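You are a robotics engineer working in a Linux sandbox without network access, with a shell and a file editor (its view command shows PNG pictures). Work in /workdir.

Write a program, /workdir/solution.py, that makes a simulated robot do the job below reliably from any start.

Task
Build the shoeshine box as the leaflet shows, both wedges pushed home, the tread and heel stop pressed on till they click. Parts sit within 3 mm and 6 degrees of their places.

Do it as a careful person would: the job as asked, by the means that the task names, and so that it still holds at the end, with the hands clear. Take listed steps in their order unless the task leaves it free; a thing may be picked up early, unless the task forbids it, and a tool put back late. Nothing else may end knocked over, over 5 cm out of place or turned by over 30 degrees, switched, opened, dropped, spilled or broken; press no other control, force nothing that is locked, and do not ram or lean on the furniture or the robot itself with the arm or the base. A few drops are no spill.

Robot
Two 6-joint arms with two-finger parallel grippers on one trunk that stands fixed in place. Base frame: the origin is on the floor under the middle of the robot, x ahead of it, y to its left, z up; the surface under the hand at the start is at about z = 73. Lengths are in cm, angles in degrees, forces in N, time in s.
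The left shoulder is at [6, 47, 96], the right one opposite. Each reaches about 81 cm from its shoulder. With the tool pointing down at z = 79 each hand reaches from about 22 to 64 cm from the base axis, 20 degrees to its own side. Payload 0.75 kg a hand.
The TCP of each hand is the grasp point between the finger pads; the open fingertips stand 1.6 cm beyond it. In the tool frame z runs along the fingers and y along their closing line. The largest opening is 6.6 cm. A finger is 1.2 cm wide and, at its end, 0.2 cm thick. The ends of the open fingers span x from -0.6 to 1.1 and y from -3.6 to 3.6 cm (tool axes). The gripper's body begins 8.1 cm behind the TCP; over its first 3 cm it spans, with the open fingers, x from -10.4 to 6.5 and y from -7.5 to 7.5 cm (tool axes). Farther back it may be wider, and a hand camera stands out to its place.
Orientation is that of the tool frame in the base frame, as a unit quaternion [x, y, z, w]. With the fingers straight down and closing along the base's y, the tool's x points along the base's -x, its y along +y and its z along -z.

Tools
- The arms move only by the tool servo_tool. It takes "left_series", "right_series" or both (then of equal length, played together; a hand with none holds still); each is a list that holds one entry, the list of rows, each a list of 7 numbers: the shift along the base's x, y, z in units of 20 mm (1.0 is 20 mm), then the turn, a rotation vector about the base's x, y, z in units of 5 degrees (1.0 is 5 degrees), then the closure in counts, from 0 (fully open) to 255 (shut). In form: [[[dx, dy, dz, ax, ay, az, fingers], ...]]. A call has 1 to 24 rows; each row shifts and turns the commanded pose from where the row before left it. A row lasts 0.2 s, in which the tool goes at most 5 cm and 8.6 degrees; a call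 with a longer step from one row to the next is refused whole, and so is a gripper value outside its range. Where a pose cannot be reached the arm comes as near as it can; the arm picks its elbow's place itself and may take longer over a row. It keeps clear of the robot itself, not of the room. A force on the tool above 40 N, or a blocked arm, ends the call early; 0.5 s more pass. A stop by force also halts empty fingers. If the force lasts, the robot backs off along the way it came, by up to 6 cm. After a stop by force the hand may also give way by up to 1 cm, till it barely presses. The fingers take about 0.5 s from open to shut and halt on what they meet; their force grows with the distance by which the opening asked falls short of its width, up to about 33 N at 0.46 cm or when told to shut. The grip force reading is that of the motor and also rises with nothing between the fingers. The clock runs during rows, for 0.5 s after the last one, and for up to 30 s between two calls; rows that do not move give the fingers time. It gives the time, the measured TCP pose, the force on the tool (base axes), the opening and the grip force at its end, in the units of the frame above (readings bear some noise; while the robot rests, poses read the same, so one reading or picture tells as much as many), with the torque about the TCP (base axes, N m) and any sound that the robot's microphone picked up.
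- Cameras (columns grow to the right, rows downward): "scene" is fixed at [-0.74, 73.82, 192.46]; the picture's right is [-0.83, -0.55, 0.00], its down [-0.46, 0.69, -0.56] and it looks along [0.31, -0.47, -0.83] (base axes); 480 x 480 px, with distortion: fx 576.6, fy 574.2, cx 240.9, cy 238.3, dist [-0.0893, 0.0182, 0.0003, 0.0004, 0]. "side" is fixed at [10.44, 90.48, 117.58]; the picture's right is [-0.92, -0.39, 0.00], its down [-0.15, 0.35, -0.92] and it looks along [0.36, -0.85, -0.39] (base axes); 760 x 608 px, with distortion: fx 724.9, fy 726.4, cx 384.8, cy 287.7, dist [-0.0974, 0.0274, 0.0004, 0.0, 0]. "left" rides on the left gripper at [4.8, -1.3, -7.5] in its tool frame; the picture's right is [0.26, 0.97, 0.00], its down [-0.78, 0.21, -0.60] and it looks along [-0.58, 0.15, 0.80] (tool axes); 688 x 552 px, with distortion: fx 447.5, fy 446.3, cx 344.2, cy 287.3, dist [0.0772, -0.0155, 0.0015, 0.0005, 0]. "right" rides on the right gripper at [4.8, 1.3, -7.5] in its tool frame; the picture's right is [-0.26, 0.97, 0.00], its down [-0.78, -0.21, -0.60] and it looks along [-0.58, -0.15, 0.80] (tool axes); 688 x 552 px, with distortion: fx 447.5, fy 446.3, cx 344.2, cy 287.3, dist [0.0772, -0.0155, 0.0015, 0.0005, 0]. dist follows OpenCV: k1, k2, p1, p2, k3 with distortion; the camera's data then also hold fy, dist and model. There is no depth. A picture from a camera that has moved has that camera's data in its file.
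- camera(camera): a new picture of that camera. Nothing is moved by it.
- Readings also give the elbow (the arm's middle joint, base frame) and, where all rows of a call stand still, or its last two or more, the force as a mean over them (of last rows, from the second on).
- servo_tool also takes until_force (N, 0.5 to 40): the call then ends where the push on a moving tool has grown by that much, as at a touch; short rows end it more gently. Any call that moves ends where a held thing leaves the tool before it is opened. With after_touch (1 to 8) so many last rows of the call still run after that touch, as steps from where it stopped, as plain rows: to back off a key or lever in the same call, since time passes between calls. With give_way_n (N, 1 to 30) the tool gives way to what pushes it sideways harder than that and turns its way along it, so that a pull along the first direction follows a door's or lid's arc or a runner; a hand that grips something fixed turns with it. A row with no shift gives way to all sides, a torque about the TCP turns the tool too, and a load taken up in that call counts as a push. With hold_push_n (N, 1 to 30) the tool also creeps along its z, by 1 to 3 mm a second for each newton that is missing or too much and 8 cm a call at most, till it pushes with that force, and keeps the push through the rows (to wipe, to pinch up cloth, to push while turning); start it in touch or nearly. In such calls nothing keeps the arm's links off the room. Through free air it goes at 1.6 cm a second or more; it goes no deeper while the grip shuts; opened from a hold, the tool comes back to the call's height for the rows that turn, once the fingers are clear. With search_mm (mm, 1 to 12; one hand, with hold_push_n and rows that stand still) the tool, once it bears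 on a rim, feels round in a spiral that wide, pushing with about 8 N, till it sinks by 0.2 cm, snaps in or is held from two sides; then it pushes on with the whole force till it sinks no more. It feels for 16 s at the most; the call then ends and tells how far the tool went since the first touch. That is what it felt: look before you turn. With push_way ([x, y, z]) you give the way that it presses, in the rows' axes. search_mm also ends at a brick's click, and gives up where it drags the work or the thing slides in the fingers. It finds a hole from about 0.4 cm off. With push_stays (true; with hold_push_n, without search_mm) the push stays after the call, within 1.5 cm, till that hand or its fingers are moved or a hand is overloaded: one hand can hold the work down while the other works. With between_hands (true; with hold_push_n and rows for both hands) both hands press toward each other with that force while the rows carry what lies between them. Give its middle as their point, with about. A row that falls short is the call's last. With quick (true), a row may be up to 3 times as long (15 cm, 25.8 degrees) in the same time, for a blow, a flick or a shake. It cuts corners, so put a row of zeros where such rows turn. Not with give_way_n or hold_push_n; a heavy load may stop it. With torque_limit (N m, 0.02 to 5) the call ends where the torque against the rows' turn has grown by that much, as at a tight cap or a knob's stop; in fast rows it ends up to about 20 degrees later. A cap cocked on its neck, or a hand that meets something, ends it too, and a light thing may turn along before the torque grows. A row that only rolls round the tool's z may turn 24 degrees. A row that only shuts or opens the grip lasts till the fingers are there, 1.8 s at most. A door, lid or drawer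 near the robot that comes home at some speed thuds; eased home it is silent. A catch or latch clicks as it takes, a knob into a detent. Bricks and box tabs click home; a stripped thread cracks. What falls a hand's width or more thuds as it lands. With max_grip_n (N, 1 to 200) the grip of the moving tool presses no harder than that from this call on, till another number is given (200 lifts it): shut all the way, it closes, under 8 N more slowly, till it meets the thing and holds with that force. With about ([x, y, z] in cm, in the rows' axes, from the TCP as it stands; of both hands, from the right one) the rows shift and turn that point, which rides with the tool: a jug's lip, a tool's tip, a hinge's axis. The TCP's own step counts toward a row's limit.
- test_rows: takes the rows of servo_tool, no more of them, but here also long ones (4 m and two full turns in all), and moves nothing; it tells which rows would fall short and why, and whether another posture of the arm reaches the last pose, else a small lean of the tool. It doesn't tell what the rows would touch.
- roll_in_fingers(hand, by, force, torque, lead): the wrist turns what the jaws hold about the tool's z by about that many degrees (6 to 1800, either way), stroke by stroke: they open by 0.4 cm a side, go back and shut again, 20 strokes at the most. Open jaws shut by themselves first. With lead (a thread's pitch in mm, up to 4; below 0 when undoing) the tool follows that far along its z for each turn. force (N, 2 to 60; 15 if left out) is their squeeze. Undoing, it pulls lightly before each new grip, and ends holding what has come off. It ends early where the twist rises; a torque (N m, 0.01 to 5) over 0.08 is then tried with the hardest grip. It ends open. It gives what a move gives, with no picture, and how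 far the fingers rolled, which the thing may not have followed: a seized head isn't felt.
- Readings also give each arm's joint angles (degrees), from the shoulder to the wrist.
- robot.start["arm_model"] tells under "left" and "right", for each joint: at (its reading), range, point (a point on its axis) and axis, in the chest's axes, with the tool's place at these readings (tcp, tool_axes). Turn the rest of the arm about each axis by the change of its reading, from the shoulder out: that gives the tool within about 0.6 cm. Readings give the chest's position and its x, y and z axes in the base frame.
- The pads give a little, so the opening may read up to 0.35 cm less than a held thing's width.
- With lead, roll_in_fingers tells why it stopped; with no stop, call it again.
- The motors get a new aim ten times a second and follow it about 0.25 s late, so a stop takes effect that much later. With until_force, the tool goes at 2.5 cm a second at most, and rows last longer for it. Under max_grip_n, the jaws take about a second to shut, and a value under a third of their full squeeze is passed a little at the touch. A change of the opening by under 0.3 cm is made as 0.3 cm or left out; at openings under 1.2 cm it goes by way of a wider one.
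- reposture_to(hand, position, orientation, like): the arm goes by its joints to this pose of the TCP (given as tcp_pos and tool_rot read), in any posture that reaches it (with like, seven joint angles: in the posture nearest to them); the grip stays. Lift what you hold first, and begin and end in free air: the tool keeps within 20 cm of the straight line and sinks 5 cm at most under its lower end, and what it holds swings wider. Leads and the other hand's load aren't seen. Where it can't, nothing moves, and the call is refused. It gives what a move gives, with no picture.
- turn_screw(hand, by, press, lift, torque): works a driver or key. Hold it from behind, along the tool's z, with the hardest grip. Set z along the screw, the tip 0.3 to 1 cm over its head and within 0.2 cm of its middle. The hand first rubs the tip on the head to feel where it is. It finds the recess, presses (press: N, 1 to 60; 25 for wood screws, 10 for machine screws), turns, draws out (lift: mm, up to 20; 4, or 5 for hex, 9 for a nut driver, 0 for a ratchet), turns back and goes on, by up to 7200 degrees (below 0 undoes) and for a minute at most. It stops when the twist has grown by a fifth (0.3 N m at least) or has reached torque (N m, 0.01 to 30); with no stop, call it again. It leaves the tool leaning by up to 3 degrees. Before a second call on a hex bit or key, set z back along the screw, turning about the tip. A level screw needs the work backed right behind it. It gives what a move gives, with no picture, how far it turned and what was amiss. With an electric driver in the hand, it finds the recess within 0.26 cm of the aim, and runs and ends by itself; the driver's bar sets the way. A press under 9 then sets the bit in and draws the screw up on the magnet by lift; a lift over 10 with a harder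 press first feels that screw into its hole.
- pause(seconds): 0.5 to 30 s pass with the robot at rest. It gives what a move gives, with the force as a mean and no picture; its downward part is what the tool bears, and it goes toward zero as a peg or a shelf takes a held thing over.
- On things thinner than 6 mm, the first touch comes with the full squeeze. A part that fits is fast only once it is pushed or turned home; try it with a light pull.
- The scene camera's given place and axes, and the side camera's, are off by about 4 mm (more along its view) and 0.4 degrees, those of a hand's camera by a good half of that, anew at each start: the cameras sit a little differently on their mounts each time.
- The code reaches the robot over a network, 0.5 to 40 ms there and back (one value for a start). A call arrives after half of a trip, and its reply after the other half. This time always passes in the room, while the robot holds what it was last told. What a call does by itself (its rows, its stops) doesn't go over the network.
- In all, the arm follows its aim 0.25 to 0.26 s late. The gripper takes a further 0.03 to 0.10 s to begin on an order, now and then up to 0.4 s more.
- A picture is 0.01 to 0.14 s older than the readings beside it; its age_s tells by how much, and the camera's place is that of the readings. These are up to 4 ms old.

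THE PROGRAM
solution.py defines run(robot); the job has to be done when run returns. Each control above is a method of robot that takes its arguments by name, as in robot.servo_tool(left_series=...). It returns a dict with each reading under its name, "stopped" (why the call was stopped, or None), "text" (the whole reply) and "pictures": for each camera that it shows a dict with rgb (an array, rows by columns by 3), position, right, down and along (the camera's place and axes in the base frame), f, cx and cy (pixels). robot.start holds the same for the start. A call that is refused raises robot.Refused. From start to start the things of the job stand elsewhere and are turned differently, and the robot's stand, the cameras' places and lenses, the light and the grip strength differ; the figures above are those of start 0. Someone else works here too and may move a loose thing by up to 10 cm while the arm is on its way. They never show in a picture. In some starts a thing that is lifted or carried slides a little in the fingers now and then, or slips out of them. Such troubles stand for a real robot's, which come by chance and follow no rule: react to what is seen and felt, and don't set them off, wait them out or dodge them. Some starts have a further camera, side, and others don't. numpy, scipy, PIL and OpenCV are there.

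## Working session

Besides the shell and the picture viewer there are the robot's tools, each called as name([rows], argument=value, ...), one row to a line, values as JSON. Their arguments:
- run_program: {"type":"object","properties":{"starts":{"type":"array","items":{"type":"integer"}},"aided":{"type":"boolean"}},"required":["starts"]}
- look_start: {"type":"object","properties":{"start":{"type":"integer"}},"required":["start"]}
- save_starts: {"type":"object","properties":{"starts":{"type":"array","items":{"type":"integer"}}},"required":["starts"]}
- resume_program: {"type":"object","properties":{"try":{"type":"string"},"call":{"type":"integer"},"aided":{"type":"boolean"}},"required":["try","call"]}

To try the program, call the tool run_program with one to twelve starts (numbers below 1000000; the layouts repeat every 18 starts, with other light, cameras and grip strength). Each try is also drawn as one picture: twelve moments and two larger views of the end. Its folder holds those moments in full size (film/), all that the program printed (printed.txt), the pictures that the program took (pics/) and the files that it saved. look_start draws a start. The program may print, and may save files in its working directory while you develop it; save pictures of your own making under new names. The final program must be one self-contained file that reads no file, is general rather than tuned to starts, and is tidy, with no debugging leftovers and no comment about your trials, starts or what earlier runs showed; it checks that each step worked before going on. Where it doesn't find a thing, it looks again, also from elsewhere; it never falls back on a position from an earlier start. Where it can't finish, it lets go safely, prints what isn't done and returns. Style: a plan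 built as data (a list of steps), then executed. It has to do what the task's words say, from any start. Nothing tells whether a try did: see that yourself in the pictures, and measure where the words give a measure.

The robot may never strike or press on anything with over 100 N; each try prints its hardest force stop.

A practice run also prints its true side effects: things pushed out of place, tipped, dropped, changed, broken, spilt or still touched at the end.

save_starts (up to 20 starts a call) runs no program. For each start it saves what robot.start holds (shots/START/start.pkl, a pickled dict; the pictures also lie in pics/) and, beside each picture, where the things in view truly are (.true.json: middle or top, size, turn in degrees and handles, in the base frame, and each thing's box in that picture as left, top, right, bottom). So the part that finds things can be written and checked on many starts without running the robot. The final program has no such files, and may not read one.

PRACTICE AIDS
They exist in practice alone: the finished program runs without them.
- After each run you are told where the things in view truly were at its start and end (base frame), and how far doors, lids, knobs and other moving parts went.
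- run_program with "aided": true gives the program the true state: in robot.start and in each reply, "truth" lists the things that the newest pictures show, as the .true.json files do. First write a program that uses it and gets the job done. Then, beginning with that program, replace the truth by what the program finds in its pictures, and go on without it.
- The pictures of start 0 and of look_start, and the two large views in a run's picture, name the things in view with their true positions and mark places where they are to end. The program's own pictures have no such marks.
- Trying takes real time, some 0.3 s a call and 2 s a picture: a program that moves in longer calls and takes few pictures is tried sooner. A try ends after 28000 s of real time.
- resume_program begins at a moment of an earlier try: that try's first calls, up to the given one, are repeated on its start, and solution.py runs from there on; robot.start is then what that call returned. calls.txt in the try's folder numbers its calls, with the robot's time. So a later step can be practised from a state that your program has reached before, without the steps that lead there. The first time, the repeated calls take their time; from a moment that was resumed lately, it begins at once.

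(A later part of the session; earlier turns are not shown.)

```bash
cd /workdir; cat src/50_workshop.py src/55_making_room.py
```

```text
# ---------------------------------------------------------------- hands and eyes together

SURVEY = np.array([
    (-25, 5, 95, 10, 110, -30), (25, -15, 120, -45, 65, -105), (45, 0, 115, -60, 65, -110), (60, 5, 100, -45, 45, -110),
    (45, 10, 85, -25, 65, -130), (55, 30, 55, -30, 75, -125), (10, 5, 90, 10, 110, 0), (55, 35, 50, 20, 105, 50),
    (35, 30, 50, 30, 90, 100), (0, -30, 125, 35, 80, 75), (0, 0, 100, 40, 65, 70)], float)
LIFT, ABOVE_ALL = 4.5, 107.0
FLAT_KINDS = (FLOOR, BRIDGE, TRAY, FOOTREST)
SMALL_KINDS = (WEDGE, PILLAR, HEEL, TREAD)
PART_KINDS = (BRIDGE, FOOTREST, SIDE, DIVIDER, END, *SMALL_KINDS)


class Workshop:
    """The robot with what it knows of the table, and its basic skills."""

    def __init__(self, robot):
        self.rig, self.scene = Rig(robot), Scene()
        self.arms = list(self.rig.arms.values())
        self.lens, self.white, self.site, self.reserved = {}, None, None, []

    @property
    def box(self):
        return [thing for thing in self.scene.things if thing.seat is not None]

    def loose(self, *kinds):
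        return [thing for thing in self.scene.of(*(kinds or PART_KINDS)) if thing.seat is None]

    def needed(self, kind):
        if not self.loose(kind):
            raise Trouble(f"the {kind.name} is not found")
        return self.loose(kind)

    def go(self, arm, goal, dwell=0):
        """Goes to joint angles if there is a free way, and says whether there was one."""
        path = route(self.scene, arm, goal, self.rig.other(arm)) if np.isfinite(goal).all() else None
        if path is not None:
            self.rig.follow(arm, path, dwell)
            if arm.adrift:
                self.rig.anchor(arm)
        return path is not None

    def travel(self, arm, tool):
        other = self.rig.other(arm)
        if not (self.go(arm, arm.solve(tool), 1) or (self.go(other, PARK) and self.go(arm, arm.solve(tool), 1))):
            raise Trouble(f"the {arm.side} arm finds no way")

    def park(self, arm):
        if np.abs(arm.q - PARK).max() > 8 and not self.go(arm, PARK):
            raise Trouble(f"the {arm.side} arm finds no way back")

    def picture(self, arm):
        self.lens[arm.side] = self.rig.picture(arm)
        return self.lens[arm.side]

    def first_survey(self):
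        """Looks over the table from high up, calibrates the arms on what is seen, and finds the kit."""
        rig, views = self.rig, []
        for arm in self.arms:
            rig.slide(arm, frame(arm.tool[:3, :3], (*arm.tool[:2, 3], ABOVE_ALL)), 2)
            rig.follow(arm, stepped(arm, [arm.q, PARK]))
            rig.anchor(arm)
        for arm in self.arms:
            for q in SURVEY:
                rig.follow(arm, stepped(arm, [arm.q, q]), dwell=2)
                views.append(self.picture(arm))
            rig.follow(arm, stepped(arm, [arm.q, PARK]))
        self.understand(views)

    def understand(self, views):
        calibration, pairs = self.rig.calibration, matched_spots(views)
        calibration.update(calibrate_by_texture(views, pairs))
        for view in views:
            view.calibrate(calibration)
        self.white, known = whites(views), []
        for body in [stocked_rack(), *(lying_ways(kind)[0] for kind in FLAT_KINDS)]:
            for thing, level in zip(find(views, self.white, [body], known) or [], body):
                known.append(Thing(thing.kind, at(*thing.pose[:2, 3], level.pose[2, 3], heading(thing.pose))))
        if len(known) < 8:
            raise Trouble("the kit is not found")
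        for width in (12, 6):
            groups = [Group([thing], lying(0.25, 1.0, 0.02, 0.05)) for thing in known if thing.kind.colour]
            fit(views, groups, known, width, width / 12, calibration, most=80)
            for view in views:
                view.calibrate(calibration)
        self.scene.things = known
        self.find_missing(views, [])
        self.scene.surroundings = Surroundings(views, pairs, self.scene.things, self.white)

    def find_missing(self, views, hints):
        for kind in dict.fromkeys(FLAT_KINDS + PART_KINDS):
            old = [[thing] for thing in hints if thing.kind is kind]
            for _ in range(kind.count - len(self.scene.of(kind))):
                self.scene.things += find(views, self.white, lying_ways(kind), self.scene.things,
                                          kind in PART_KINDS, old.pop() if old else None) or []

    def take_stock(self):
        """Looks over the whole table again with the hands that are free, and finds everything anew."""
        views = []
        for arm in self.arms:
            if arm.held and arm.opening < arm.grip.width - 0.6:
                arm.held = None
            self.park(arm)
        for arm in self.arms:
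            if not arm.held:
                self.rig.grip(arm, WIDEST)
                views += [self.picture(arm) for q in SURVEY if self.go(arm, q, 2)]
                self.park(arm)
        held, rack = [arm.held for arm in self.arms if arm.held], self.scene.of(RACK)
        stocked = [thing for thing in self.loose(SIDE, DIVIDER, END) if thing not in held and thing.pose[2, 2] > 0.98
                   and any(r.distance(thing.middle[None] * (1, 1, 0) + TABLE * Z) < 0.1 for r in rack)]
        hints = self.scene.but(*held, *self.box, *rack)
        bodies, self.scene.things = [self.box, stocked + rack], held
        for body in filter(None, bodies):
            found = find(views, self.white, [body], self.scene.things, hint=body) if body[0].kind.colour else None
            groups = [Group([thing], lying(0.08, 0.5, 0.06, 0.4)) for thing in found or [] if thing.kind.colour]
            if groups:
                fit([copy.copy(view) for view in views], groups, self.scene.things + found, 6, 0.7, most=80)
            gone = [group.things[0] for group in groups if group.support < 0.4 and group.seen > 60]
            note("   stock", [(g.things[0].kind.name, round(g.support, 2), int(g.seen)) for g in groups])
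            self.scene.things += [thing for thing in found or (rack if body[-1] in rack else []) if thing not in gone]
        self.find_missing(views, hints)

    def look(self, arm, targets, point, count, views=(), distances=(18, 24, 30)):
        """Adds pictures from those places that tell most about the targets near a point."""
        other, views = self.rig.other(arm), list(views)
        self.rig.grip(arm, WIDEST)
        postures, costs = vantages(self.scene, arm, other, point, distances)
        some = np.random.default_rng(int(self.rig.reply["clock"])).permutation(len(costs))[:45]
        postures, costs = postures[some], costs[some]

        def told(view):
            return np.array([telling(view, thing, self.scene.things, point) for thing in targets])

        gains = np.array([told(self.lens[arm.side].imagined(
            {arm.side: (q, WIDEST), other.side: (other.q, other.opening)}, self.rig.calibration)) for q in postures])
        known, wanted = np.eye(6) * 25 + sum(map(told, views)), len(views) + count
        for _ in range(min(len(costs), count + 4)):
            doubts = np.trace(np.linalg.inv(known + gains), axis1=-1, axis2=-2)
            best = np.argmin(np.log(doubts).mean(1) + 0.12 * costs)
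            costs[best] = np.inf
            if self.go(arm, postures[best], 2):
                views.append(self.picture(arm))
                known = known + gains[best]
            if len(views) == wanted:
                break
        return views

    def inspect(self, thing, slack=1.5, arm=None):
        """Looks closely at a loose thing, which may be off by the slack, and learns exactly how it lies."""
        arm = arm or min((a for a in self.arms if not a.held), key=lambda a: np.linalg.norm(a.linkage.shoulder - thing.middle))
        other = self.rig.other(arm)
        if np.linalg.norm(other.tool[:3, 3] - thing.middle) < 32:
            self.park(other)
        views = self.look(arm, [thing], thing.middle, 3, distances=(18, 24, 30) if slack < 2 else (26, 32, 38))
        found = len(views) > 1 and find(views, self.white, lying_ways(thing.kind), self.scene.but(thing),
                                        thing.kind is not FLOOR and thing.pose[2, 2] * thing.kind.half[2] < 3, [thing])
        if not found or np.linalg.norm(found[0].middle - thing.middle) > slack:
            raise Trouble(f"the {thing.kind.name} is not where it was")
        thing.pose = min(found[0].pose @ thing.kind.twins, key=lambda pose: apart(pose, thing.pose)[1])

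    def measure(self, views, groups, width=12):
        """Fits the groups to the views. What is held is taken to ride with its hand from view to view."""
        for view in views:
            view.calibrate(self.rig.calibration)
            view.drift = {arm.held: view.arms[arm.side].tool @ inverse(arm.tool) for arm in self.arms if arm.held}
        before = [group.things[0].pose for group in groups]
        fit(views, groups, self.scene.things, width)
        for arm in self.arms:
            if arm.held:
                arm.grasp = inverse(arm.tool) @ arm.held.pose
        for group, pose in zip(groups, before):
            note("  fit", group.things[0].kind.name, len(group.things), "views", len(views), "seen %d support %.2f" % (
                group.seen, group.support), twist_to(pose, group.things[0].pose))

    def in_hand(self, arm, shift=0.2, swing=2.5):
        """How a held part may sit otherwise than thought: least along the jaws, and swung most about them."""
        short = np.clip(5 / arm.held.kind.reach, 0.7, 1.6)
        return Group([arm.held], spread(arm.tool, (shift, 0.05, shift), short * swing * np.array([0.5, 1, 0.5])),
                     carry(arm.tool, PAD))

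    def reach_for(self, arm, thing, grasp):
        """Closes the fingers on a thing, after a last look from just above it."""
        rig, before = self.rig, thing.pose
        self.travel(arm, backed(thing.pose @ grasp.pose))
        group = Group([thing], lying(0.08, 3 / thing.kind.reach, 0.06, 2 / thing.kind.reach))
        self.measure([self.picture(arm)], [group])
        if group.support < 0.3 and group.seen > 15:
            thing.pose = before
            raise Trouble(f"the {thing.kind.name} is not where it was")
        rig.grip(arm, grasp.opening)
        goal = thing.pose @ grasp.pose
        rig.settle(arm, backed(goal, 2.8), within=(0.12, 0.12, 0.3))
        rig.settle(arm, backed(goal, 0.5), within=(0.12, 0.12, 0.2), step=0.7, tries=3)
        rig.settle(arm, goal, within=(0.15, 0.15, 0.1), step=0.4, tries=2)
        note("  at grasp", twist_to(goal, arm.tool))
        rig.grip(arm, 0)
        note("  closed", arm.opening, grasp.width, twist_to(goal, arm.tool))
        arm.grip = grasp
        if not -0.45 < arm.opening - grasp.width < 0.25:
            self.let_go(arm)
            raise Trouble(f"the fingers missed the {thing.kind.name}")
        miss = inverse(arm.tool) @ goal
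        squared = frame(spin(spin_of(miss[:3, :3]) * Y), miss[:3, 3] * (1, 0, 1))
        arm.held, arm.grasp = thing, squared @ inverse(grasp.pose)

    def take(self, arm, thing, grasp):
        self.reach_for(arm, thing, grasp)
        self.rig.slide(arm, shifted(arm.tool, 1.0 * Z), 0.35)
        self.rig.slide(arm, shifted(arm.tool, (LIFT - 1) * Z), 0.8)
        self.check_grip(arm)

    def check_grip(self, arm):
        if arm.opening < arm.grip.width - 0.6:
            raise Trouble(f"the {arm.held.kind.name} slipped out of the {arm.side} hand")

    def let_go(self, arm):
        arm.held = None
        self.rig.grip(arm, arm.grip.opening)
        self.rig.slide(arm, backed(arm.tool), 0.8)

    def set_down(self, arm, pose):
        part = arm.held
        self.travel(arm, shifted(pose, 3 * Z) @ inverse(arm.grasp))
        self.check_grip(arm)
        self.measure([self.picture(arm)], [self.in_hand(arm, 0.1, 2)])
        goal = pose @ inverse(arm.grasp)
        self.rig.settle(arm, shifted(goal, 0.6 * Z), within=(0.2, 0.2, 0.15))
        self.rig.slide(arm, shifted(goal, -0.05 * Z), 0.25)
        part.pose = pose
        self.let_go(arm)


# ---------------------------------------------------------------- moving loose parts about

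EASY_ENOUGH = 16
PUT_DOWN = {HEEL: [(90, 0), (112, 2), (180, 0)], PILLAR: [(0, 0), (90, 5)], TREAD: [(0, 3)]}


def transfer_costs(shop, arm, kind, pose, shifts, things, choices=None):
    """For each grasp, the cost of holding a part in a pose, and the twin of that pose in which it is least."""
    poses = pose @ kind.twins
    costs = hold_costs(shop.scene, arm, choices or GRASPS[kind], poses, shifts, things)
    return costs.min(0), poses[costs.argmin(0)]


@dataclass
class Transfer:
    """A way to move a part: the poses in which the grasp takes it and gives it."""
    cost: float = np.inf
    arm: Arm = None
    grasp: Grasp = None
    start: np.ndarray = None
    end: np.ndarray = None


def best_transfer(shop, part, pose, shifts, around=None):
    """The cheapest way to bring a part to a pose, with these things around."""
    kind, best = part.kind, Transfer()
    around = shop.scene.but(part) if around is None else around
    legs = ((part.pose, [LIFT * Z], around + [part]), (pose, shifts, around + [Thing(kind, pose)]))
    for arm in shop.arms:
        rough = sum(transfer_costs(shop, arm, kind, p, s, None)[0] for p, s, _ in legs) + [g.cost for g in GRASPS[kind]]
        choices = [GRASPS[kind][k] for k in np.argsort(rough)[:2400 // len(kind.twins)] if rough[k] < best.cost]
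        if choices:
            (taking, starts), (giving, ends) = (transfer_costs(shop, arm, kind, *leg, choices) for leg in legs)
            costs = taking + giving + [grasp.cost for grasp in choices]
            g = costs.argmin()
            if costs[g] < best.cost:
                best = Transfer(costs[g], arm, choices[g], starts[g], ends[g])
    return best


def pick_up(shop, part, transfer, pose):
    """Takes a part, and names its pose so that the transfer ends with it in this pose."""
    part.pose = transfer.start
    note(" grasp", transfer.arm.side, part.kind.name, transfer.cost, transfer.grasp.width, (transfer.start @ transfer.grasp.pose)[:3, 2], (transfer.end @ transfer.grasp.pose)[:3, 2], transfer.arm.solve(transfer.end @ transfer.grasp.pose))
    shop.take(transfer.arm, part, transfer.grasp)
    twin = inverse(transfer.end) @ pose
    part.pose, transfer.arm.grasp = part.pose @ twin, transfer.arm.grasp @ twin


def gap_between(things, others):
    skin = np.vstack([thing.skin for thing in things])
    return min((other.distance(skin).min() for other in others), default=np.inf)


def free_places(shop, part):
    """Poses in which a part can be put down safely and out of the way, and a cost for each."""
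    kind, random, count = part.kind, np.random.default_rng(0), 12000
    others = shop.scene.but(part) + [ghost for ghost in shop.reserved if ghost.kind is not kind]
    rolls, dislike = random.choice(PUT_DOWN.get(kind, [(0, 0)]), count).T
    rests = {roll: kind.resting(turn(X, roll)) for roll in set(rolls)}
    yaws = np.where(np.arange(count) % 2, random.uniform(0, 360, count), 90 * random.integers(0, 4, count))
    poses = at(*random.uniform((23, -50), (62, 45), (count, 2)).T, 0, yaws) @ np.array([rests[roll] for roll in rolls])
    points = carry(poses, np.vstack([kind.skin[::len(kind.skin) // 20 + 1], kind.hull[::len(kind.hull) // 24 + 1]]))
    gap, surroundings = table_plan(others)(points).min(1), shop.scene.surroundings
    kept = np.flatnonzero((gap > 1.3) & (table_plan([], surroundings.top)(points).min(1) > 0.3))[:500]
    kept = kept[surroundings.distance(points[kept]).min(1) > 1]
    stands = [Thing(kind, tray.pose @ at(-4.5, -4, 2.4, yaw)) for tray in shop.scene.of(TRAY) if kind is TREAD
              for yaw in (0, 20, 70, 90, 110, 160)]
    own = [thing.pose for thing in stands + shop.reserved if thing.kind is kind
           and gap_between([thing], [other for other in others if other.kind is not TRAY]) > 0.7]
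    return (np.vstack([poses[kept], np.reshape(own, (-1, 4, 4))]),
            np.r_[dislike[kept] + 1.2 * np.maximum(4 - gap[kept], 0), np.zeros(len(own))])


def rough_costs(shop, kind, places, leg):
    """For each place, about what it costs to move a part between there and the pose of a leg."""
    totals = [np.full(len(places), np.inf)]
    for arm in shop.arms:
        costs = transfer_costs(shop, arm, kind, *leg)[0] + [grasp.cost for grasp in GRASPS[kind]]
        kept = [g for g in np.argsort(costs)[:70] if np.isfinite(costs[g])]
        for twin in kind.twins[::len(kind.twins) // 8 + 1] if kept and len(places) else ():
            held = hold_costs(shop.scene, arm, [GRASPS[kind][g] for g in kept], places @ twin, [])
            totals.append((held + costs[kept]).min(1))
    return np.min(totals, 0)


def best_stop(shop, part, pose, shifts, then):
    """The best place to put a part down, such that it can be brought from there to a pose with things then around.

    Returns the whole cost, the transfer to that place, and the place.
    """
    kind, (places, cramped) = part.kind, free_places(shop, part)
    rough = (cramped + rough_costs(shop, kind, places, (part.pose, [LIFT * Z], shop.scene.things))
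             + np.minimum(rough_costs(shop, kind, places, (pose, shifts, then)), 40))
    best = (np.inf, None, None)
    for _ in range(min(len(places), 24)):
        k = rough.argmin()
        if not rough[k] < best[0] - 1:
            break
        first = best_transfer(shop, part, places[k], [3 * Z])
        if first.arm:
            second = best_transfer(shop, Thing(kind, places[k]), pose, shifts, then)
            best = min(best, (cramped[k] + first.cost + min(second.cost, 40), first, places[k]), key=lambda b: b[0])
        rough += 3 * (np.abs(places - places[k])[:, :3].max((1, 2)) < 1.2)
        rough[k] = np.inf
    return best


def best_rake(shop, part):
    """The best straight push that brings a part into the open: arm, pose, shift, and the small parts in its way."""
    small = [other for other in shop.loose(*SMALL_KINDS) if other is not part and other not in lying_on(shop, part)]
    solid, firm = shop.scene.but(part, *small, *lying_on(shop, part)), table_plan([], shop.scene.surroundings.top)
    across = part.pose[:3, 1] if abs(part.pose[2, 1]) < 0.7 else part.pose[:3, 2]
    ways = [unit(across * (s, s, 0)) for s in (1, -1)] if part.kind.reach > 5 else turn(Z, np.arange(0, 360, 30)) @ X
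    options, best = [], (np.inf,)
    for way, far in itertools.product(ways, (1.5, 2.2, 3, 4.5, 6, 9, 13)):
        moved = [Thing(part.kind, shifted(part.pose, way * far * k / 3)) for k in (1, 2, 3)]
        if gap_between(moved, solid) > min(0.5, gap_between([part], solid) - 0.1) and firm(moved[-1].middle) > min(2, firm(part.middle) - 0.4):
            hit = [other for other in small if gap_between(moved, [other]) < min(0.5, gap_between([part], [other]) - 0.1)]
            short = Thing(part.kind, shifted(part.pose, way * (far - 0.6)))
            after = max(taking_cost(shop, there, solid + [other for other in small if other not in hit]) for there in (short, moved[-1]))
            options.append((after + far / 3 + 4 * len(hit), way, far, hit))
    for cost, way, far, hit in sorted(options, key=lambda option: option[0]):
        line = np.r_[part.middle[:2], part.skin[:, 2].min() + 0.6] - np.arange(part.kind.reach, 0, -0.05)[:, None] * way
        for arm in shop.arms if cost < best[0] else ():
            poke, pose = best_poke(shop.scene, arm, part, line[np.argmax(part.distance(line) < 0.1)], way, far)
            best = min(best, (cost + poke, arm, pose, way * far, hit), key=lambda option: option[0])
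    return best[1:]


def rake(shop, part, arm, pose, shift):
    note(" rake", part.kind.name, arm.side, shift)
    start, riders = shifted(pose, -1.2 * unit(shift)), lying_on(shop, part)
    shop.rig.grip(arm, 0)
    shop.travel(arm, backed(start))
    shop.rig.settle(arm, start, within=(0.2, 0.2, 0.12), step=0.7)
    shop.rig.slide(arm, shifted(pose, shift), 0.3)
    shop.rig.slide(arm, shifted(pose, shift - 0.8 * unit(shift)), 0.4)
    shop.rig.slide(arm, backed(arm.tool), 0.8)
    for thing in [part, *riders]:
        thing.pose = shifted(thing.pose, shift)
    shop.inspect(part, 5)


def lying_on(shop, thing):
    return [other for other in shop.loose() if other is not thing and other.middle[2] > thing.middle[2] + 0.2
            and gap_between([other], [thing]) < 0.3]


def taking_cost(shop, part, around):
    return min(transfer_costs(shop, arm, part.kind, part.pose, [LIFT * Z], around + [part])[0].min() for arm in shop.arms)


def hindrance(shop, part, waiting):
    """A loose neighbour that keeps the hands from a part, if there is one."""
    near = [other for other in shop.loose(*SMALL_KINDS, FOOTREST, BRIDGE)
            if other not in (part, *waiting) and gap_between([other], [part]) < 8]
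    near.sort(key=lambda other: gap_between([other], [part]) + other.kind.reach / 5)
    now = min(taking_cost(shop, part, shop.scene.but(part)), 30)
    for gone in [[other] for other in near] + [near]:
        if gone and taking_cost(shop, part, shop.scene.but(part, *gone)) < now - 1:
            return gone[0]
    return None


def loosen(shop, part, waiting=()):
    """Makes one move that helps the hands to get at a part: takes a neighbour away, or rakes the part out."""
    neighbour = hindrance(shop, part, waiting)
    push = None if neighbour and neighbour.kind.reach <= part.kind.reach else best_rake(shop, part)
    if push and not push[-1]:
        rake(shop, part, *push[:-1])
    elif push or neighbour:
        move_aside(shop, push[-1][0] if push else neighbour, (*waiting, part))
    else:
        raise Trouble(f"no hand gets at the {part.kind.name}")


def bring_within_reach(shop, part, pose, shifts, then=None, waiting=()):
    """Uncovers a part and moves it about till one grasp can bring it to a pose. Returns that transfer.

    Given the things that will stand around then, the part is only put in a good place for that.
    """
    if part in waiting:
        raise Trouble(f"the {part.kind.name} is hemmed in")
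    for other in lying_on(shop, part):
        move_aside(shop, other, (*waiting, part))
    shop.inspect(part)
    for _ in range(7):
        direct = Transfer() if then else best_transfer(shop, part, pose, shifts)
        if direct.cost < EASY_ENOUGH:
            return direct
        cost, transfer, place = best_stop(shop, part, pose, shifts, then or shop.scene.but(part))
        note(" direct", direct.cost, "stop", cost, place is not None and place[:3, 3])
        if direct.cost < cost + 4:
            return direct
        if not transfer:
            loosen(shop, part, waiting)
            continue
        pick_up(shop, part, transfer, place)
        shop.set_down(transfer.arm, place)
        shop.inspect(part, 3)
        if then:
            return None
    raise Trouble(f"no grasp takes the {part.kind.name} where it has to go")
```

```bash
cd /workdir; cat src/60_assembly.py src/65_pressing.py src/70_plan.py
```

```text
# ---------------------------------------------------------------- the box and its joints

SEATS = {
    FLOOR: [at()],
    END: [at(-11.5, 0, 1.7, 90), at(11.5, 0, 1.7, 90)],
    SIDE: [at(0, -6.2, 1.7), at(0, 6.2, 1.7)],
    DIVIDER: [at(-3.8, 0, 1.7, 90), at(3.8, 0, 1.7, 90)],
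    BRIDGE: [at(0, 0, 15.1)],
    WEDGE: [at(11.3, 0, 16.5, 180), at(-11.3, 0, 16.5)],
    PILLAR: [at(5, 0, 16.5), at(-5, 0, 16.5)],
    FOOTREST: [at(0, 0, 20.1)],
    TREAD: [at(5, 0, 21.3)],
    HEEL: [at(-7.6, 0, 21.3, 90)],
}


@dataclass
class Joint:
    """How a kind of part goes in: onto which kind, touching it where, and along which way of its own.

    Counted back along that way from the seat, it hovers at clear, meets its mate at entry and is let go at rest.
    """
    onto: Kind
    touches: list
    clear: float
    entry: float
    rest: float = 0.0
    way: np.ndarray = field(default_factory=lambda: -Z)


JOINTS = {
    END: Joint(FLOOR, [(3.5, 0, 0), (-3.5, 0, 0)], 3.2, 1.2),
    SIDE: Joint(END, [(11.5, 0, 3.5), (-11.5, 0, 3.5)], 8.8, 3.4),
    DIVIDER: Joint(SIDE, [(6.2, 0, 3.5), (-6.2, 0, 3.5)], 9.0, 3.5),
    BRIDGE: Joint(END, [(11.5, 0, 4.0), (-11.5, 0, 4.0)], 6.3, 4.3),
    WEDGE: Joint(END, [(0.5, 0, 0.5)], 5.4, 3.6, 0.8, X),
    PILLAR: Joint(BRIDGE, [(0, 0, 0)], 3.0, 1.0),
    FOOTREST: Joint(PILLAR, [(5, 0, 0.5), (-5, 0, 0.5)], 3.0, 1.0),
    TREAD: Joint(FOOTREST, [(2.2, 0, 0), (-2.2, 0, 0)], 2.8, 0.8),
    HEEL: Joint(FOOTREST, [(1.3, 0, 0), (-1.3, 0, 0)], 2.8, 0.8),
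}


def mates(shop, kind, seat):
    """For each touch of a part in this seat, the part of the box that it touches there."""
    built = [thing for thing in shop.box if thing.kind is JOINTS[kind].onto]
    return [min(built, key=lambda thing: np.linalg.norm(thing.seat[:3, 3] - point))
            for point in carry(seat, JOINTS[kind].touches)]


def target(shop, kind, seat):
    """The pose in which a part fits its mates as they truly stand."""
    touches, met = carry(seat, JOINTS[kind].touches), mates(shop, kind, seat)
    frames = [mate.pose @ inverse(mate.seat) for mate in met]
    points = np.array([carry(pose, point) for pose, point in zip(frames, touches)])
    yaw = heading(frames[0])
    if met[0] is not met[-1]:
        is_now, should = (np.degrees(np.arctan2(*(p[0] - p[1])[1::-1])) for p in (points, touches))
        yaw = is_now - should
    return frame(place=points.mean(0)) @ at(yaw=yaw) @ frame(place=-touches.mean(0)) @ seat


def drawn_back(kind, pose, far):
    """A part's pose so far before its seat. One that slides in sideways is kept a little above its bed."""
    way = JOINTS[kind].way
    return pose @ frame(place=-far * way + (1 + way[2]) * np.clip(0.1 * (far - 1), 0, 0.25) * Z)


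def approach(kind, pose):
    """Where a part that belongs in a pose is let go, and the shifts from there that it passes on the way."""
    joint = JOINTS[kind]
    rest, *before = (drawn_back(kind, pose, far) for far in (joint.rest, joint.entry, joint.clear))
    return rest, [stop[:3, 3] - rest[:3, 3] for stop in before]


def seated(shop, seat):
    return next((thing for thing in shop.box if thing.seat is seat), None)


# ---------------------------------------------------------------- getting the floor to where both hands can work

def foreseen(shop, part):
    """Where a loose part will go, its shifts on the way, and the things that will stand around by then."""
    kind, earlier = part.kind, list(SEATS)[:list(SEATS).index(part.kind)]
    free = [shop.site @ seat for seat in SEATS[kind] if not seated(shop, seat)]
    alike = sorted(shop.loose(kind), key=lambda thing: -thing.middle[1])
    pose = sorted(free, key=lambda pose: -pose[1, 3])[min(alike.index(part), len(free) - 1)]
    built = [Thing(other, shop.site @ seat) for other in earlier for seat in SEATS[other]]
    return *approach(kind, pose), built + [thing for thing in shop.scene.but(part) if thing.kind not in earlier]


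def move_aside(shop, part, waiting=()):
    note("move aside", part.kind.name, part.middle)
    bring_within_reach(shop, part, *foreseen(shop, part), waiting)


def drags(start, site):
    """Ways to slide the floor to a site, as equally many poses each: turning early, late, and either way round."""
    steps, ways = np.linspace(0, 1, 13), []
    swing = wrapped(heading(site) - heading(start), 180)
    for angle, early in itertools.product((swing, swing - 180 * np.sign(swing))[:1 + (abs(swing) > 70)], (0.5, 0.1, 0.9)):
        turned, moved = (np.interp(steps, (0, 0.5, 1), (0, share, 1)) for share in (early, 1 - early))
        ways.append(at(*(start[:2, 3] + moved[:, None] * (site - start)[:2, 3]).T, TABLE, heading(start) + turned * angle))
    return np.array(ways)


def best_drag(shop, floor, way, things):
    """The cost, arm and grasp for sliding the floor along a way by the strip beyond a slot, and how far that goes."""
    best = (np.inf, None, None, 0)
    for arm in shop.arms:
        first = hold_costs(shop.scene, arm, STRIP_GRASPS, way[:1], [], things)[0] + [grasp.cost for grasp in STRIP_GRASPS]
        choices = [STRIP_GRASPS[g] for g in np.argsort(first)[:40]]
        along = np.maximum.accumulate(hold_costs(shop.scene, arm, choices, way[::2], [], things)) + [g.cost for g in choices]
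        costs = (along + 3 * np.arange(len(along))[::-1, None])[2:]
        last, g = np.unravel_index(costs.argmin(), costs.shape)
        best = min(best, (costs[last, g], arm, choices[g], 2 * last + 5), key=lambda option: option[0])
    return best


def bridge_lane(shop, site):
    """The best place for the bridge to wait, between the site and the robot."""
    fixed = table_plan(shop.scene.of(RACK, TRAY, SIDE))
    lanes = [Thing(BRIDGE, at(max(27.3, shop.scene.surroundings.edge + 3.3), y, TABLE, 90)) for y in site[1, 3] + np.arange(-12, 13)]
    return min(lanes, key=lambda lane: abs(lane.middle[1] - site[1, 3]) / 4 + 20 * max(1.5 - fixed(lane.skin).min(), 0)
               + sum(part.kind.reach / 2 for part in shop.loose(*SMALL_KINDS, FOOTREST) if gap_between([part], [lane]) < 1))


def choose_site(shop):
    """Picks the place for the box, for easy reach and with few parts in the way. Returns the floor's way there."""
    floor, surroundings, solid = shop.needed(FLOOR)[0], shop.scene.surroundings, shop.scene.of(RACK, TRAY, SIDE, DIVIDER, END)
    fixed, rim, options = table_plan(solid), FLOOR.skin[FLOOR.skin[:, 2] > 1][::4], []
    loose = [(part.kind, part.skin[::len(part.kind.skin) // 40 + 1]) for part in shop.loose(*SMALL_KINDS, BRIDGE, FOOTREST)]
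    nearest = max(41, surroundings.edge + 16.8)
    grid = itertools.product(np.arange(nearest, 50), np.arange(-4, 9), (86, 91, 96))
    for x, y, yaw in [(*floor.pose[:2, 3], heading(floor.pose) % 180), *grid]:
        ways = drags(floor.pose, at(x, y, TABLE, yaw))
        points = carry(ways, rim)
        tight = np.minimum(fixed(points), surroundings.distance(points) + 0.5).min(2)
        costs = (((x - 38) / 2.7) ** 2 + ((y - 2.5) / 2.7) ** 2 + ((yaw - 91) / 5) ** 2 + max(0.8 * (x - 43) - y, 0) ** 2
                 + 2 * np.maximum(2 - tight[:, -1], 0) ** 2 + 3 * bool(options) + 0.1 * np.arange(len(ways))
                 + 40 * np.maximum(np.minimum(tight[:, 0] - 0.3, 1.0) - tight.min(1), 0))
        evicts = np.zeros(len(ways), bool)
        for kind, skin in loose:
            gaps = (np.abs(carry(inverse(ways), skin)[..., :2]) - FLOOR.half[:2]).max(-1).min(-1)
            crowded = (gaps.min(1) < np.minimum(gaps[:, 0] - 0.2, 0.8)) | (gaps[:, -1] < 1.2)
            if kind is BRIDGE:
                evicts = crowded = crowded | (abs(carry(inverse(ways[0, -1]), skin.mean(0))[1]) < 13.2)
                costs = costs + crowded * (2.5 + 40 * np.maximum(nearest - 9.7 - points[..., 0].min((1, 2)), 0) + 40 * (x < nearest))
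            costs = costs + 1.5 * crowded
        options += zip(costs, ways, evicts)
    best = (np.inf,)
    for cost, way, evicts in sorted(options, key=lambda option: option[0])[:25]:
        if cost < best[0] - 1:
            moves = apart(way[0], way[-1])[0] + apart(way[0], way[-1])[1] > 1.5
            best = min(best, (cost + (best_drag(shop, floor, way, solid)[0] if moves else 0), way, evicts), key=lambda option: option[0])
    if np.isinf(best[0]):
        raise Trouble("no hand can drag the floor")
    cost, way, evicts = best
    shop.site = at(*way[-1, :2, 3], TABLE, heading(way[-1]) % 180)
    shop.reserved = [Thing(FLOOR, pose) for pose in way] + [bridge_lane(shop, shop.site)] * int(evicts)
    note("site", cost, shop.site[:2, 3], heading(shop.site), "from", floor.pose[:2, 3], heading(floor.pose), "to", heading(way[-1]), evicts)
    return way


def in_the_way(shop, cleared):
    """The next loose part that has to be moved before the floor goes to its site, if any."""
    swept, beside = table_plan(shop.reserved[1:]), table_plan(shop.reserved[:1])
    for part in shop.loose(*SMALL_KINDS) + shop.loose(FOOTREST):
        gap = swept(part.skin).min()
        if gap < max(min(0.7, beside(part.skin).min() - 0.3), 0.1):
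            return part
        if gap < 10 and part not in cleared and part.kind is not FOOTREST:
            cleared.append(part)
            if taking_cost(shop, part, foreseen(shop, part)[2]) > min(taking_cost(shop, part, shop.scene.but(part)), 30) + 3:
                return part
    return shop.needed(BRIDGE)[0] if shop.reserved[-1].kind is BRIDGE else None


def drag(shop, floor, way):
    cost, arm, grasp, count = best_drag(shop, floor, way, shop.scene.but(floor))
    if np.isinf(cost):
        near = sorted(shop.loose(*SMALL_KINDS), key=lambda part: table_plan(shop.reserved)(part.middle))
        if not near:
            raise Trouble("no hand can drag the floor")
        return move_aside(shop, near[0])
    note(" drag", arm.side, cost, count, (floor.pose @ grasp.pose)[:3, 2:].T.ravel())
    shop.reach_for(arm, floor, grasp)
    poses = np.vstack([between(a, b, 0.6, 2) for a, b in zip(way, way[1:count])])
    shop.rig.follow(arm, arm.solve(poses @ inverse(way[0]) @ arm.tool), dwell=2)
    shop.let_go(arm)
    floor.pose = at(*floor.pose[:2, 3], TABLE, heading(floor.pose))
    shop.inspect(floor, 7)


def lay_floor(shop):
    """Clears a site that both hands reach well and drags the floor there."""
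    floor, bridge, cleared = shop.needed(FLOOR)[0], shop.needed(BRIDGE)[0], []
    shop.inspect(floor)
    for _ in range(16):
        way = choose_site(shop)
        if taking_cost(shop, bridge, []) > 8:
            shop.inspect(bridge)
            loosen(shop, bridge)
        elif part := in_the_way(shop, cleared):
            move_aside(shop, part)
        elif sum(apart(way[0], way[-1])) > 1.5:
            drag(shop, floor, way)
        else:
            floor.pose, floor.seat, shop.reserved = shop.site, SEATS[FLOOR][0], []
            return
    raise Trouble("the floor does not get to its site")


# ---------------------------------------------------------------- putting parts into their seats

DITHER = np.array([(0, 0), (0, 0), (1, 0), (-1, 0), (0, 1), (0, -1), (1, 1), (-1, -1), (1, -1), (-1, 1)]) * 0.1


def measure_box(shop, views, own=(), groups=(), shift=0.25):
    """Measures the box as a whole, and then some of its parts each on its own."""
    whole = Group([thing for thing in shop.box if not any(thing in group.things for group in groups)],
                  lying(shift, 3 * shift, 0.05, 0.1))
    shop.measure(views, [whole, *groups])
    if whole.support < 0.35:
        raise Trouble("the box is not where it was")
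    singles = [Group([thing], lying(0.06, 0.4, 0.04, 0.3)) for thing in own]
    shop.measure(views, singles + [Group(g.things, g.spread / 3) for g in groups], 4)


class Insertion:
    """Guides the part that an arm holds into its seat, while the other hand watches."""

    def __init__(self, shop, arm, seat):
        self.shop, self.rig, self.arm, self.seat, self.part = shop, shop.rig, arm, seat, arm.held
        self.kind, self.joint, self.eye = arm.held.kind, JOINTS[arm.held.kind], shop.rig.other(arm)
        self.mates, self.aside = list(dict.fromkeys(mates(shop, self.kind, seat))), np.zeros(3)

    @property
    def goal(self):
        return target(self.shop, self.kind, self.seat)

    @property
    def tip(self):
        return carry(self.part.pose, np.mean(self.joint.touches, 0))

    @property
    def left(self):
        """How far the part still is from its seat."""
        return (carry(self.goal, np.mean(self.joint.touches, 0)) - self.tip) @ self.goal[:3, :3] @ self.joint.way

    @property
    def off(self):
        """How far the part's touches lie beside their way."""
        there = carry(drawn_back(self.kind, self.goal, self.left), self.joint.touches)
        return (carry(self.part.pose, self.joint.touches) - there) @ self.goal[:3, :3]

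    def tool_at(self, far):
        return drawn_back(self.kind, self.goal, far) @ frame(place=self.aside) @ inverse(self.arm.grasp)

    def watch(self, views, count, shift):
        self.shop.check_grip(self.arm)
        mouth = carry(drawn_back(self.kind, self.goal, self.joint.entry), np.mean(self.joint.touches, 0))
        views = self.shop.look(self.eye, [self.part, *self.mates], mouth, count, [*views, self.shop.picture(self.arm)])
        held = self.shop.in_hand(self.arm, shift, 12 * shift)
        measure_box(self.shop, views, self.mates, [held], shift)
        note("  seen", self.left, self.off.ravel())
        return views

    def enter(self):
        """Feels for the mouth of the joint, with a new look after each miss."""
        arm, joint, views = self.arm, self.joint, []
        self.shop.travel(arm, self.tool_at(joint.clear))
        views = self.watch([], 2, 0.22)
        self.rig.settle(arm, self.tool_at(joint.clear), self.tip, (0.15, 0.15, 0.3))
        for attempt, aside in enumerate(DITHER):
            self.aside = np.r_[aside, 0] if joint.way[2] else np.r_[0, aside]
            self.rig.settle(arm, self.tool_at(joint.entry + 0.4), self.tip, (0.08, 0.08, 0.2), 0.8)
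            self.watch(([] if attempt else views) + [self.shop.picture(self.eye)], min(attempt, 1), 0.08 + 0.04 * bool(attempt))
            if np.abs(self.off - self.aside).max() > 0.06:
                self.rig.settle(arm, self.tool_at(joint.entry + 0.4), self.tip, (0.05, 0.05, 0.2))
            note("  mouth", self.left, self.off.ravel())
            self.rig.slide(arm, self.tool_at(joint.entry - 0.55), 0.2)
            note("  pecked", self.left, self.off.ravel(), self.rig.reply[arm.side + "_wrist_force"])
            if self.left < joint.entry - 0.33:
                return
        raise Trouble(f"the {self.kind.name} does not go in")

    def push_in(self):
        stalls = 0
        while self.left > self.joint.rest + 0.06 and stalls < 2:
            before = self.left
            self.rig.slide(self.arm, self.tool_at(max(before - 0.9, self.joint.rest - 0.25 - 0.2 * stalls)), 0.3)
            note("  pushed", self.left, self.off.ravel(), self.rig.reply[self.arm.side + "_wrist_force"], self.rig.heard[-1:])
            stalls += self.left > before - 0.1

    def run(self):
        try:
            self.enter()
            self.push_in()
        except Trouble:
            self.rig.slide(self.arm, self.tool_at(self.joint.clear), 0.8)
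            raise
        self.rig.slide(self.arm, self.arm.tool)
        self.part.seat = self.seat
        self.shop.let_go(self.arm)


def misfit(shop, part, count=2):
    """Looks at a part in the box, and returns for each of its touches how far that is from its place."""
    joint, views = JOINTS[part.kind], []
    for arm in shop.arms:
        views.append(shop.picture(arm))
    eye = max(shop.arms, key=lambda arm: np.linalg.norm(arm.tool[:3, 3] - part.middle))
    views = shop.look(eye, [part], part.middle, count, views)
    measure_box(shop, views, groups=[Group([part], spread(part.pose, 0.12 + 0.15 * np.abs(joint.way), np.full(3, 8 / max(part.kind.reach, 4))))])
    goal = target(shop, part.kind, part.seat)
    off = (carry(part.pose, joint.touches) - carry(goal, joint.touches)) @ goal[:3, :3]
    note(" MISFIT", part.kind.name, off.ravel(), spin_of(goal[:3, :3].T @ part.pose[:3, :3]))
    return off


def mount(shop, kind, seat):
    """Takes a loose part of this kind and puts it into its seat."""
    arm = next((arm for arm in shop.arms if arm.held and arm.held.kind is kind), None)
    if arm is None:
        pose, shifts = approach(kind, target(shop, kind, seat))
        part = min(shop.needed(kind), key=lambda thing: min(best_transfer(shop, thing, pose, shifts).cost, 50)
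                   + 0.05 * np.linalg.norm(thing.middle - pose[:3, 3]))
        transfer = bring_within_reach(shop, part, pose, shifts)
        pick_up(shop, part, transfer, pose)
        arm = transfer.arm
    part = arm.held
    Insertion(shop, arm, seat).run()
    misfit(shop, part)


# ---------------------------------------------------------------- pressing parts home

PRESS_POINTS = {WEDGE: (-2.8, 0, 0.85), TREAD: (0, 0, 0.8), HEEL: (0, 0, 1.4)}


@dataclass
class Push:
    """Shut fingertips that push along a way from the pose in which they touch."""
    arm: Arm
    touch: np.ndarray
    way: np.ndarray
    bias: np.ndarray = field(default_factory=lambda: np.zeros(3))

    @property
    def gone(self):
        """How far the fingertips are from where they touched."""
        return carry(self.arm.tool, TIP * Z) - carry(self.touch, TIP * Z)


def poised(shop, spots, far):
    """Sets a hand's shut fingertips just before each spot (a part and a point of it), the left hand further left."""
    spots = sorted(spots, key=lambda spot: -carry(spot[0].pose, spot[1])[1])
    best = (np.inf,)
    for arms in [shop.arms] if len(spots) == 2 else [[arm] for arm in shop.arms]:
        total, pushes, obstacle = 0, [], None
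        for arm, (part, point) in zip(arms, spots):
            way = part.pose[:3, :3] @ JOINTS[part.kind].way
            cost, touch = best_poke(shop.scene, arm, part, carry(part.pose, point), way, far, obstacle)
            total += cost
            if touch is not None:
                pushes.append(Push(arm, touch, way))
                obstacle = bulk(arm, arm.solve(np.array([touch, backed(shifted(touch, -1.2 * way))]))).reshape(-1, 4)
        best = min(best, (total, pushes), key=lambda option: option[0])
    if np.isinf(best[0]):
        raise Trouble(f"no fingertip gets at the {spots[0][0].kind.name}")
    for push in best[1]:
        note(" poke", push.arm.side, best[0], push.touch[:3, 2], push.touch[:3, 1], push.arm.solve(push.touch))
        shop.rig.grip(push.arm, 0)
        shop.travel(push.arm, backed(shifted(push.touch, -1.2 * push.way)))
    for push in best[1]:
        shop.rig.settle(push.arm, shifted(push.touch, -1.2 * push.way), within=(0.15, 0.15, 0.15), step=0.8)
    return best[1]


def press(shop, spots, force, far):
    """Pushes on the spots all at once, harder step by step, till each hand feels the force or has gone far."""
    rig, pushes = shop.rig, poised(shop, spots, far)
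    depths, heard = np.full(len(pushes), -0.6), len(rig.heard)
    try:
        for _ in range(24):
            aims = {push.arm: push.arm.aims_along(push.arm.solve(shifted(push.touch, depth * push.way + push.bias))[None], 1)
                    for push, depth in zip(pushes, depths)}
            if rig.play(aims):
                break
            felt = np.array([-push.way @ rig.reply[push.arm.side + "_wrist_force"] for push in pushes])
            gone = np.array([push.gone @ push.way for push in pushes])
            note("  press", depths, gone, felt, [push.gone for push in pushes], [rig.reply[push.arm.side + "_wrist_force"] for push in pushes], rig.heard[heard:])
            going = (felt < force) & (gone < far + 1) & (depths - gone < 3)
            if not going.any():
                break
            depths += going * np.clip((force + 4 - felt) / 50, 0.1, 0.3)
            for push, along in zip(pushes, gone):
                push.bias -= 0.6 * (push.gone - along * push.way)
    finally:
        for push, depth in zip(pushes, depths):
            push.touch = shifted(push.arm.tool, -1.0 * push.way)
        rig.play({push.arm: push.arm.aims_along(rig.line(push.arm, push.touch, 0.5), 1) for push in pushes})
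        for push in pushes:
            rig.slide(push.arm, backed(push.touch), 0.8)
    return rig.heard[heard:]


def press_home(shop, *kinds):
    parts = [thing for thing in shop.box if thing.kind in kinds]
    press(shop, [(part, PRESS_POINTS[part.kind]) for part in parts], 28, 1.0)
    for part in parts:
        misfit(shop, part)
        part.home = True


# ---------------------------------------------------------------- the plan

@dataclass
class Step:
    name: str
    do: callable
    done: callable


def mounting(kind):
    return [Step(f"put in the {kind.name}" + f" no. {k + 1}" * (kind.count > 1),
                 lambda shop, seat=seat: mount(shop, kind, seat),
                 lambda shop, seat=seat: seated(shop, seat)) for k, seat in enumerate(SEATS[kind])]


def pressing(name, *kinds):
    return Step(name, lambda shop: press_home(shop, *kinds),
                lambda shop: sum(thing.home for thing in shop.box if thing.kind in kinds) == sum(kind.count for kind in kinds))


PLAN = [
    Step("find the kit", Workshop.first_survey, lambda shop: shop.scene.surroundings),
    Step("lay the floor ready", lay_floor, lambda shop: shop.box),
    *mounting(END),
    *mounting(SIDE),
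    *mounting(DIVIDER),
    *mounting(BRIDGE),
    *mounting(WEDGE),
    pressing("push the wedges home", WEDGE),
    *mounting(PILLAR),
    *mounting(FOOTREST),
    *mounting(TREAD),
    *mounting(HEEL),
    pressing("press on the tread and the heel stop", TREAD, HEEL),
]
PATIENCE = 4


def execute(shop):
    """Does the first step that is not done, again and again. After trouble it takes stock and tries anew."""
    failures, unsure = dict.fromkeys([step.name for step in PLAN], 0), False
    while step := next((step for step in PLAN if not step.done(shop)), None):
        checkpoint(shop, step.name)
        try:
            if unsure and shop.scene.surroundings:
                shop.take_stock()
            else:
                step.do(shop)
            unsure = False
        except Trouble as trouble:
            print(f"{step.name}: {trouble}")
            note(traceback.format_exc(-4))
            failures[step.name], unsure = failures[step.name] + 1, True
            if failures[step.name] > PATIENCE:
                return


def run(robot):
    shop = Workshop(robot)
    execute(shop)
    for arm in shop.arms:
        shop.park(arm)
    for step in PLAN:
        if not step.done(shop):
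            print("not done:", step.name)
```

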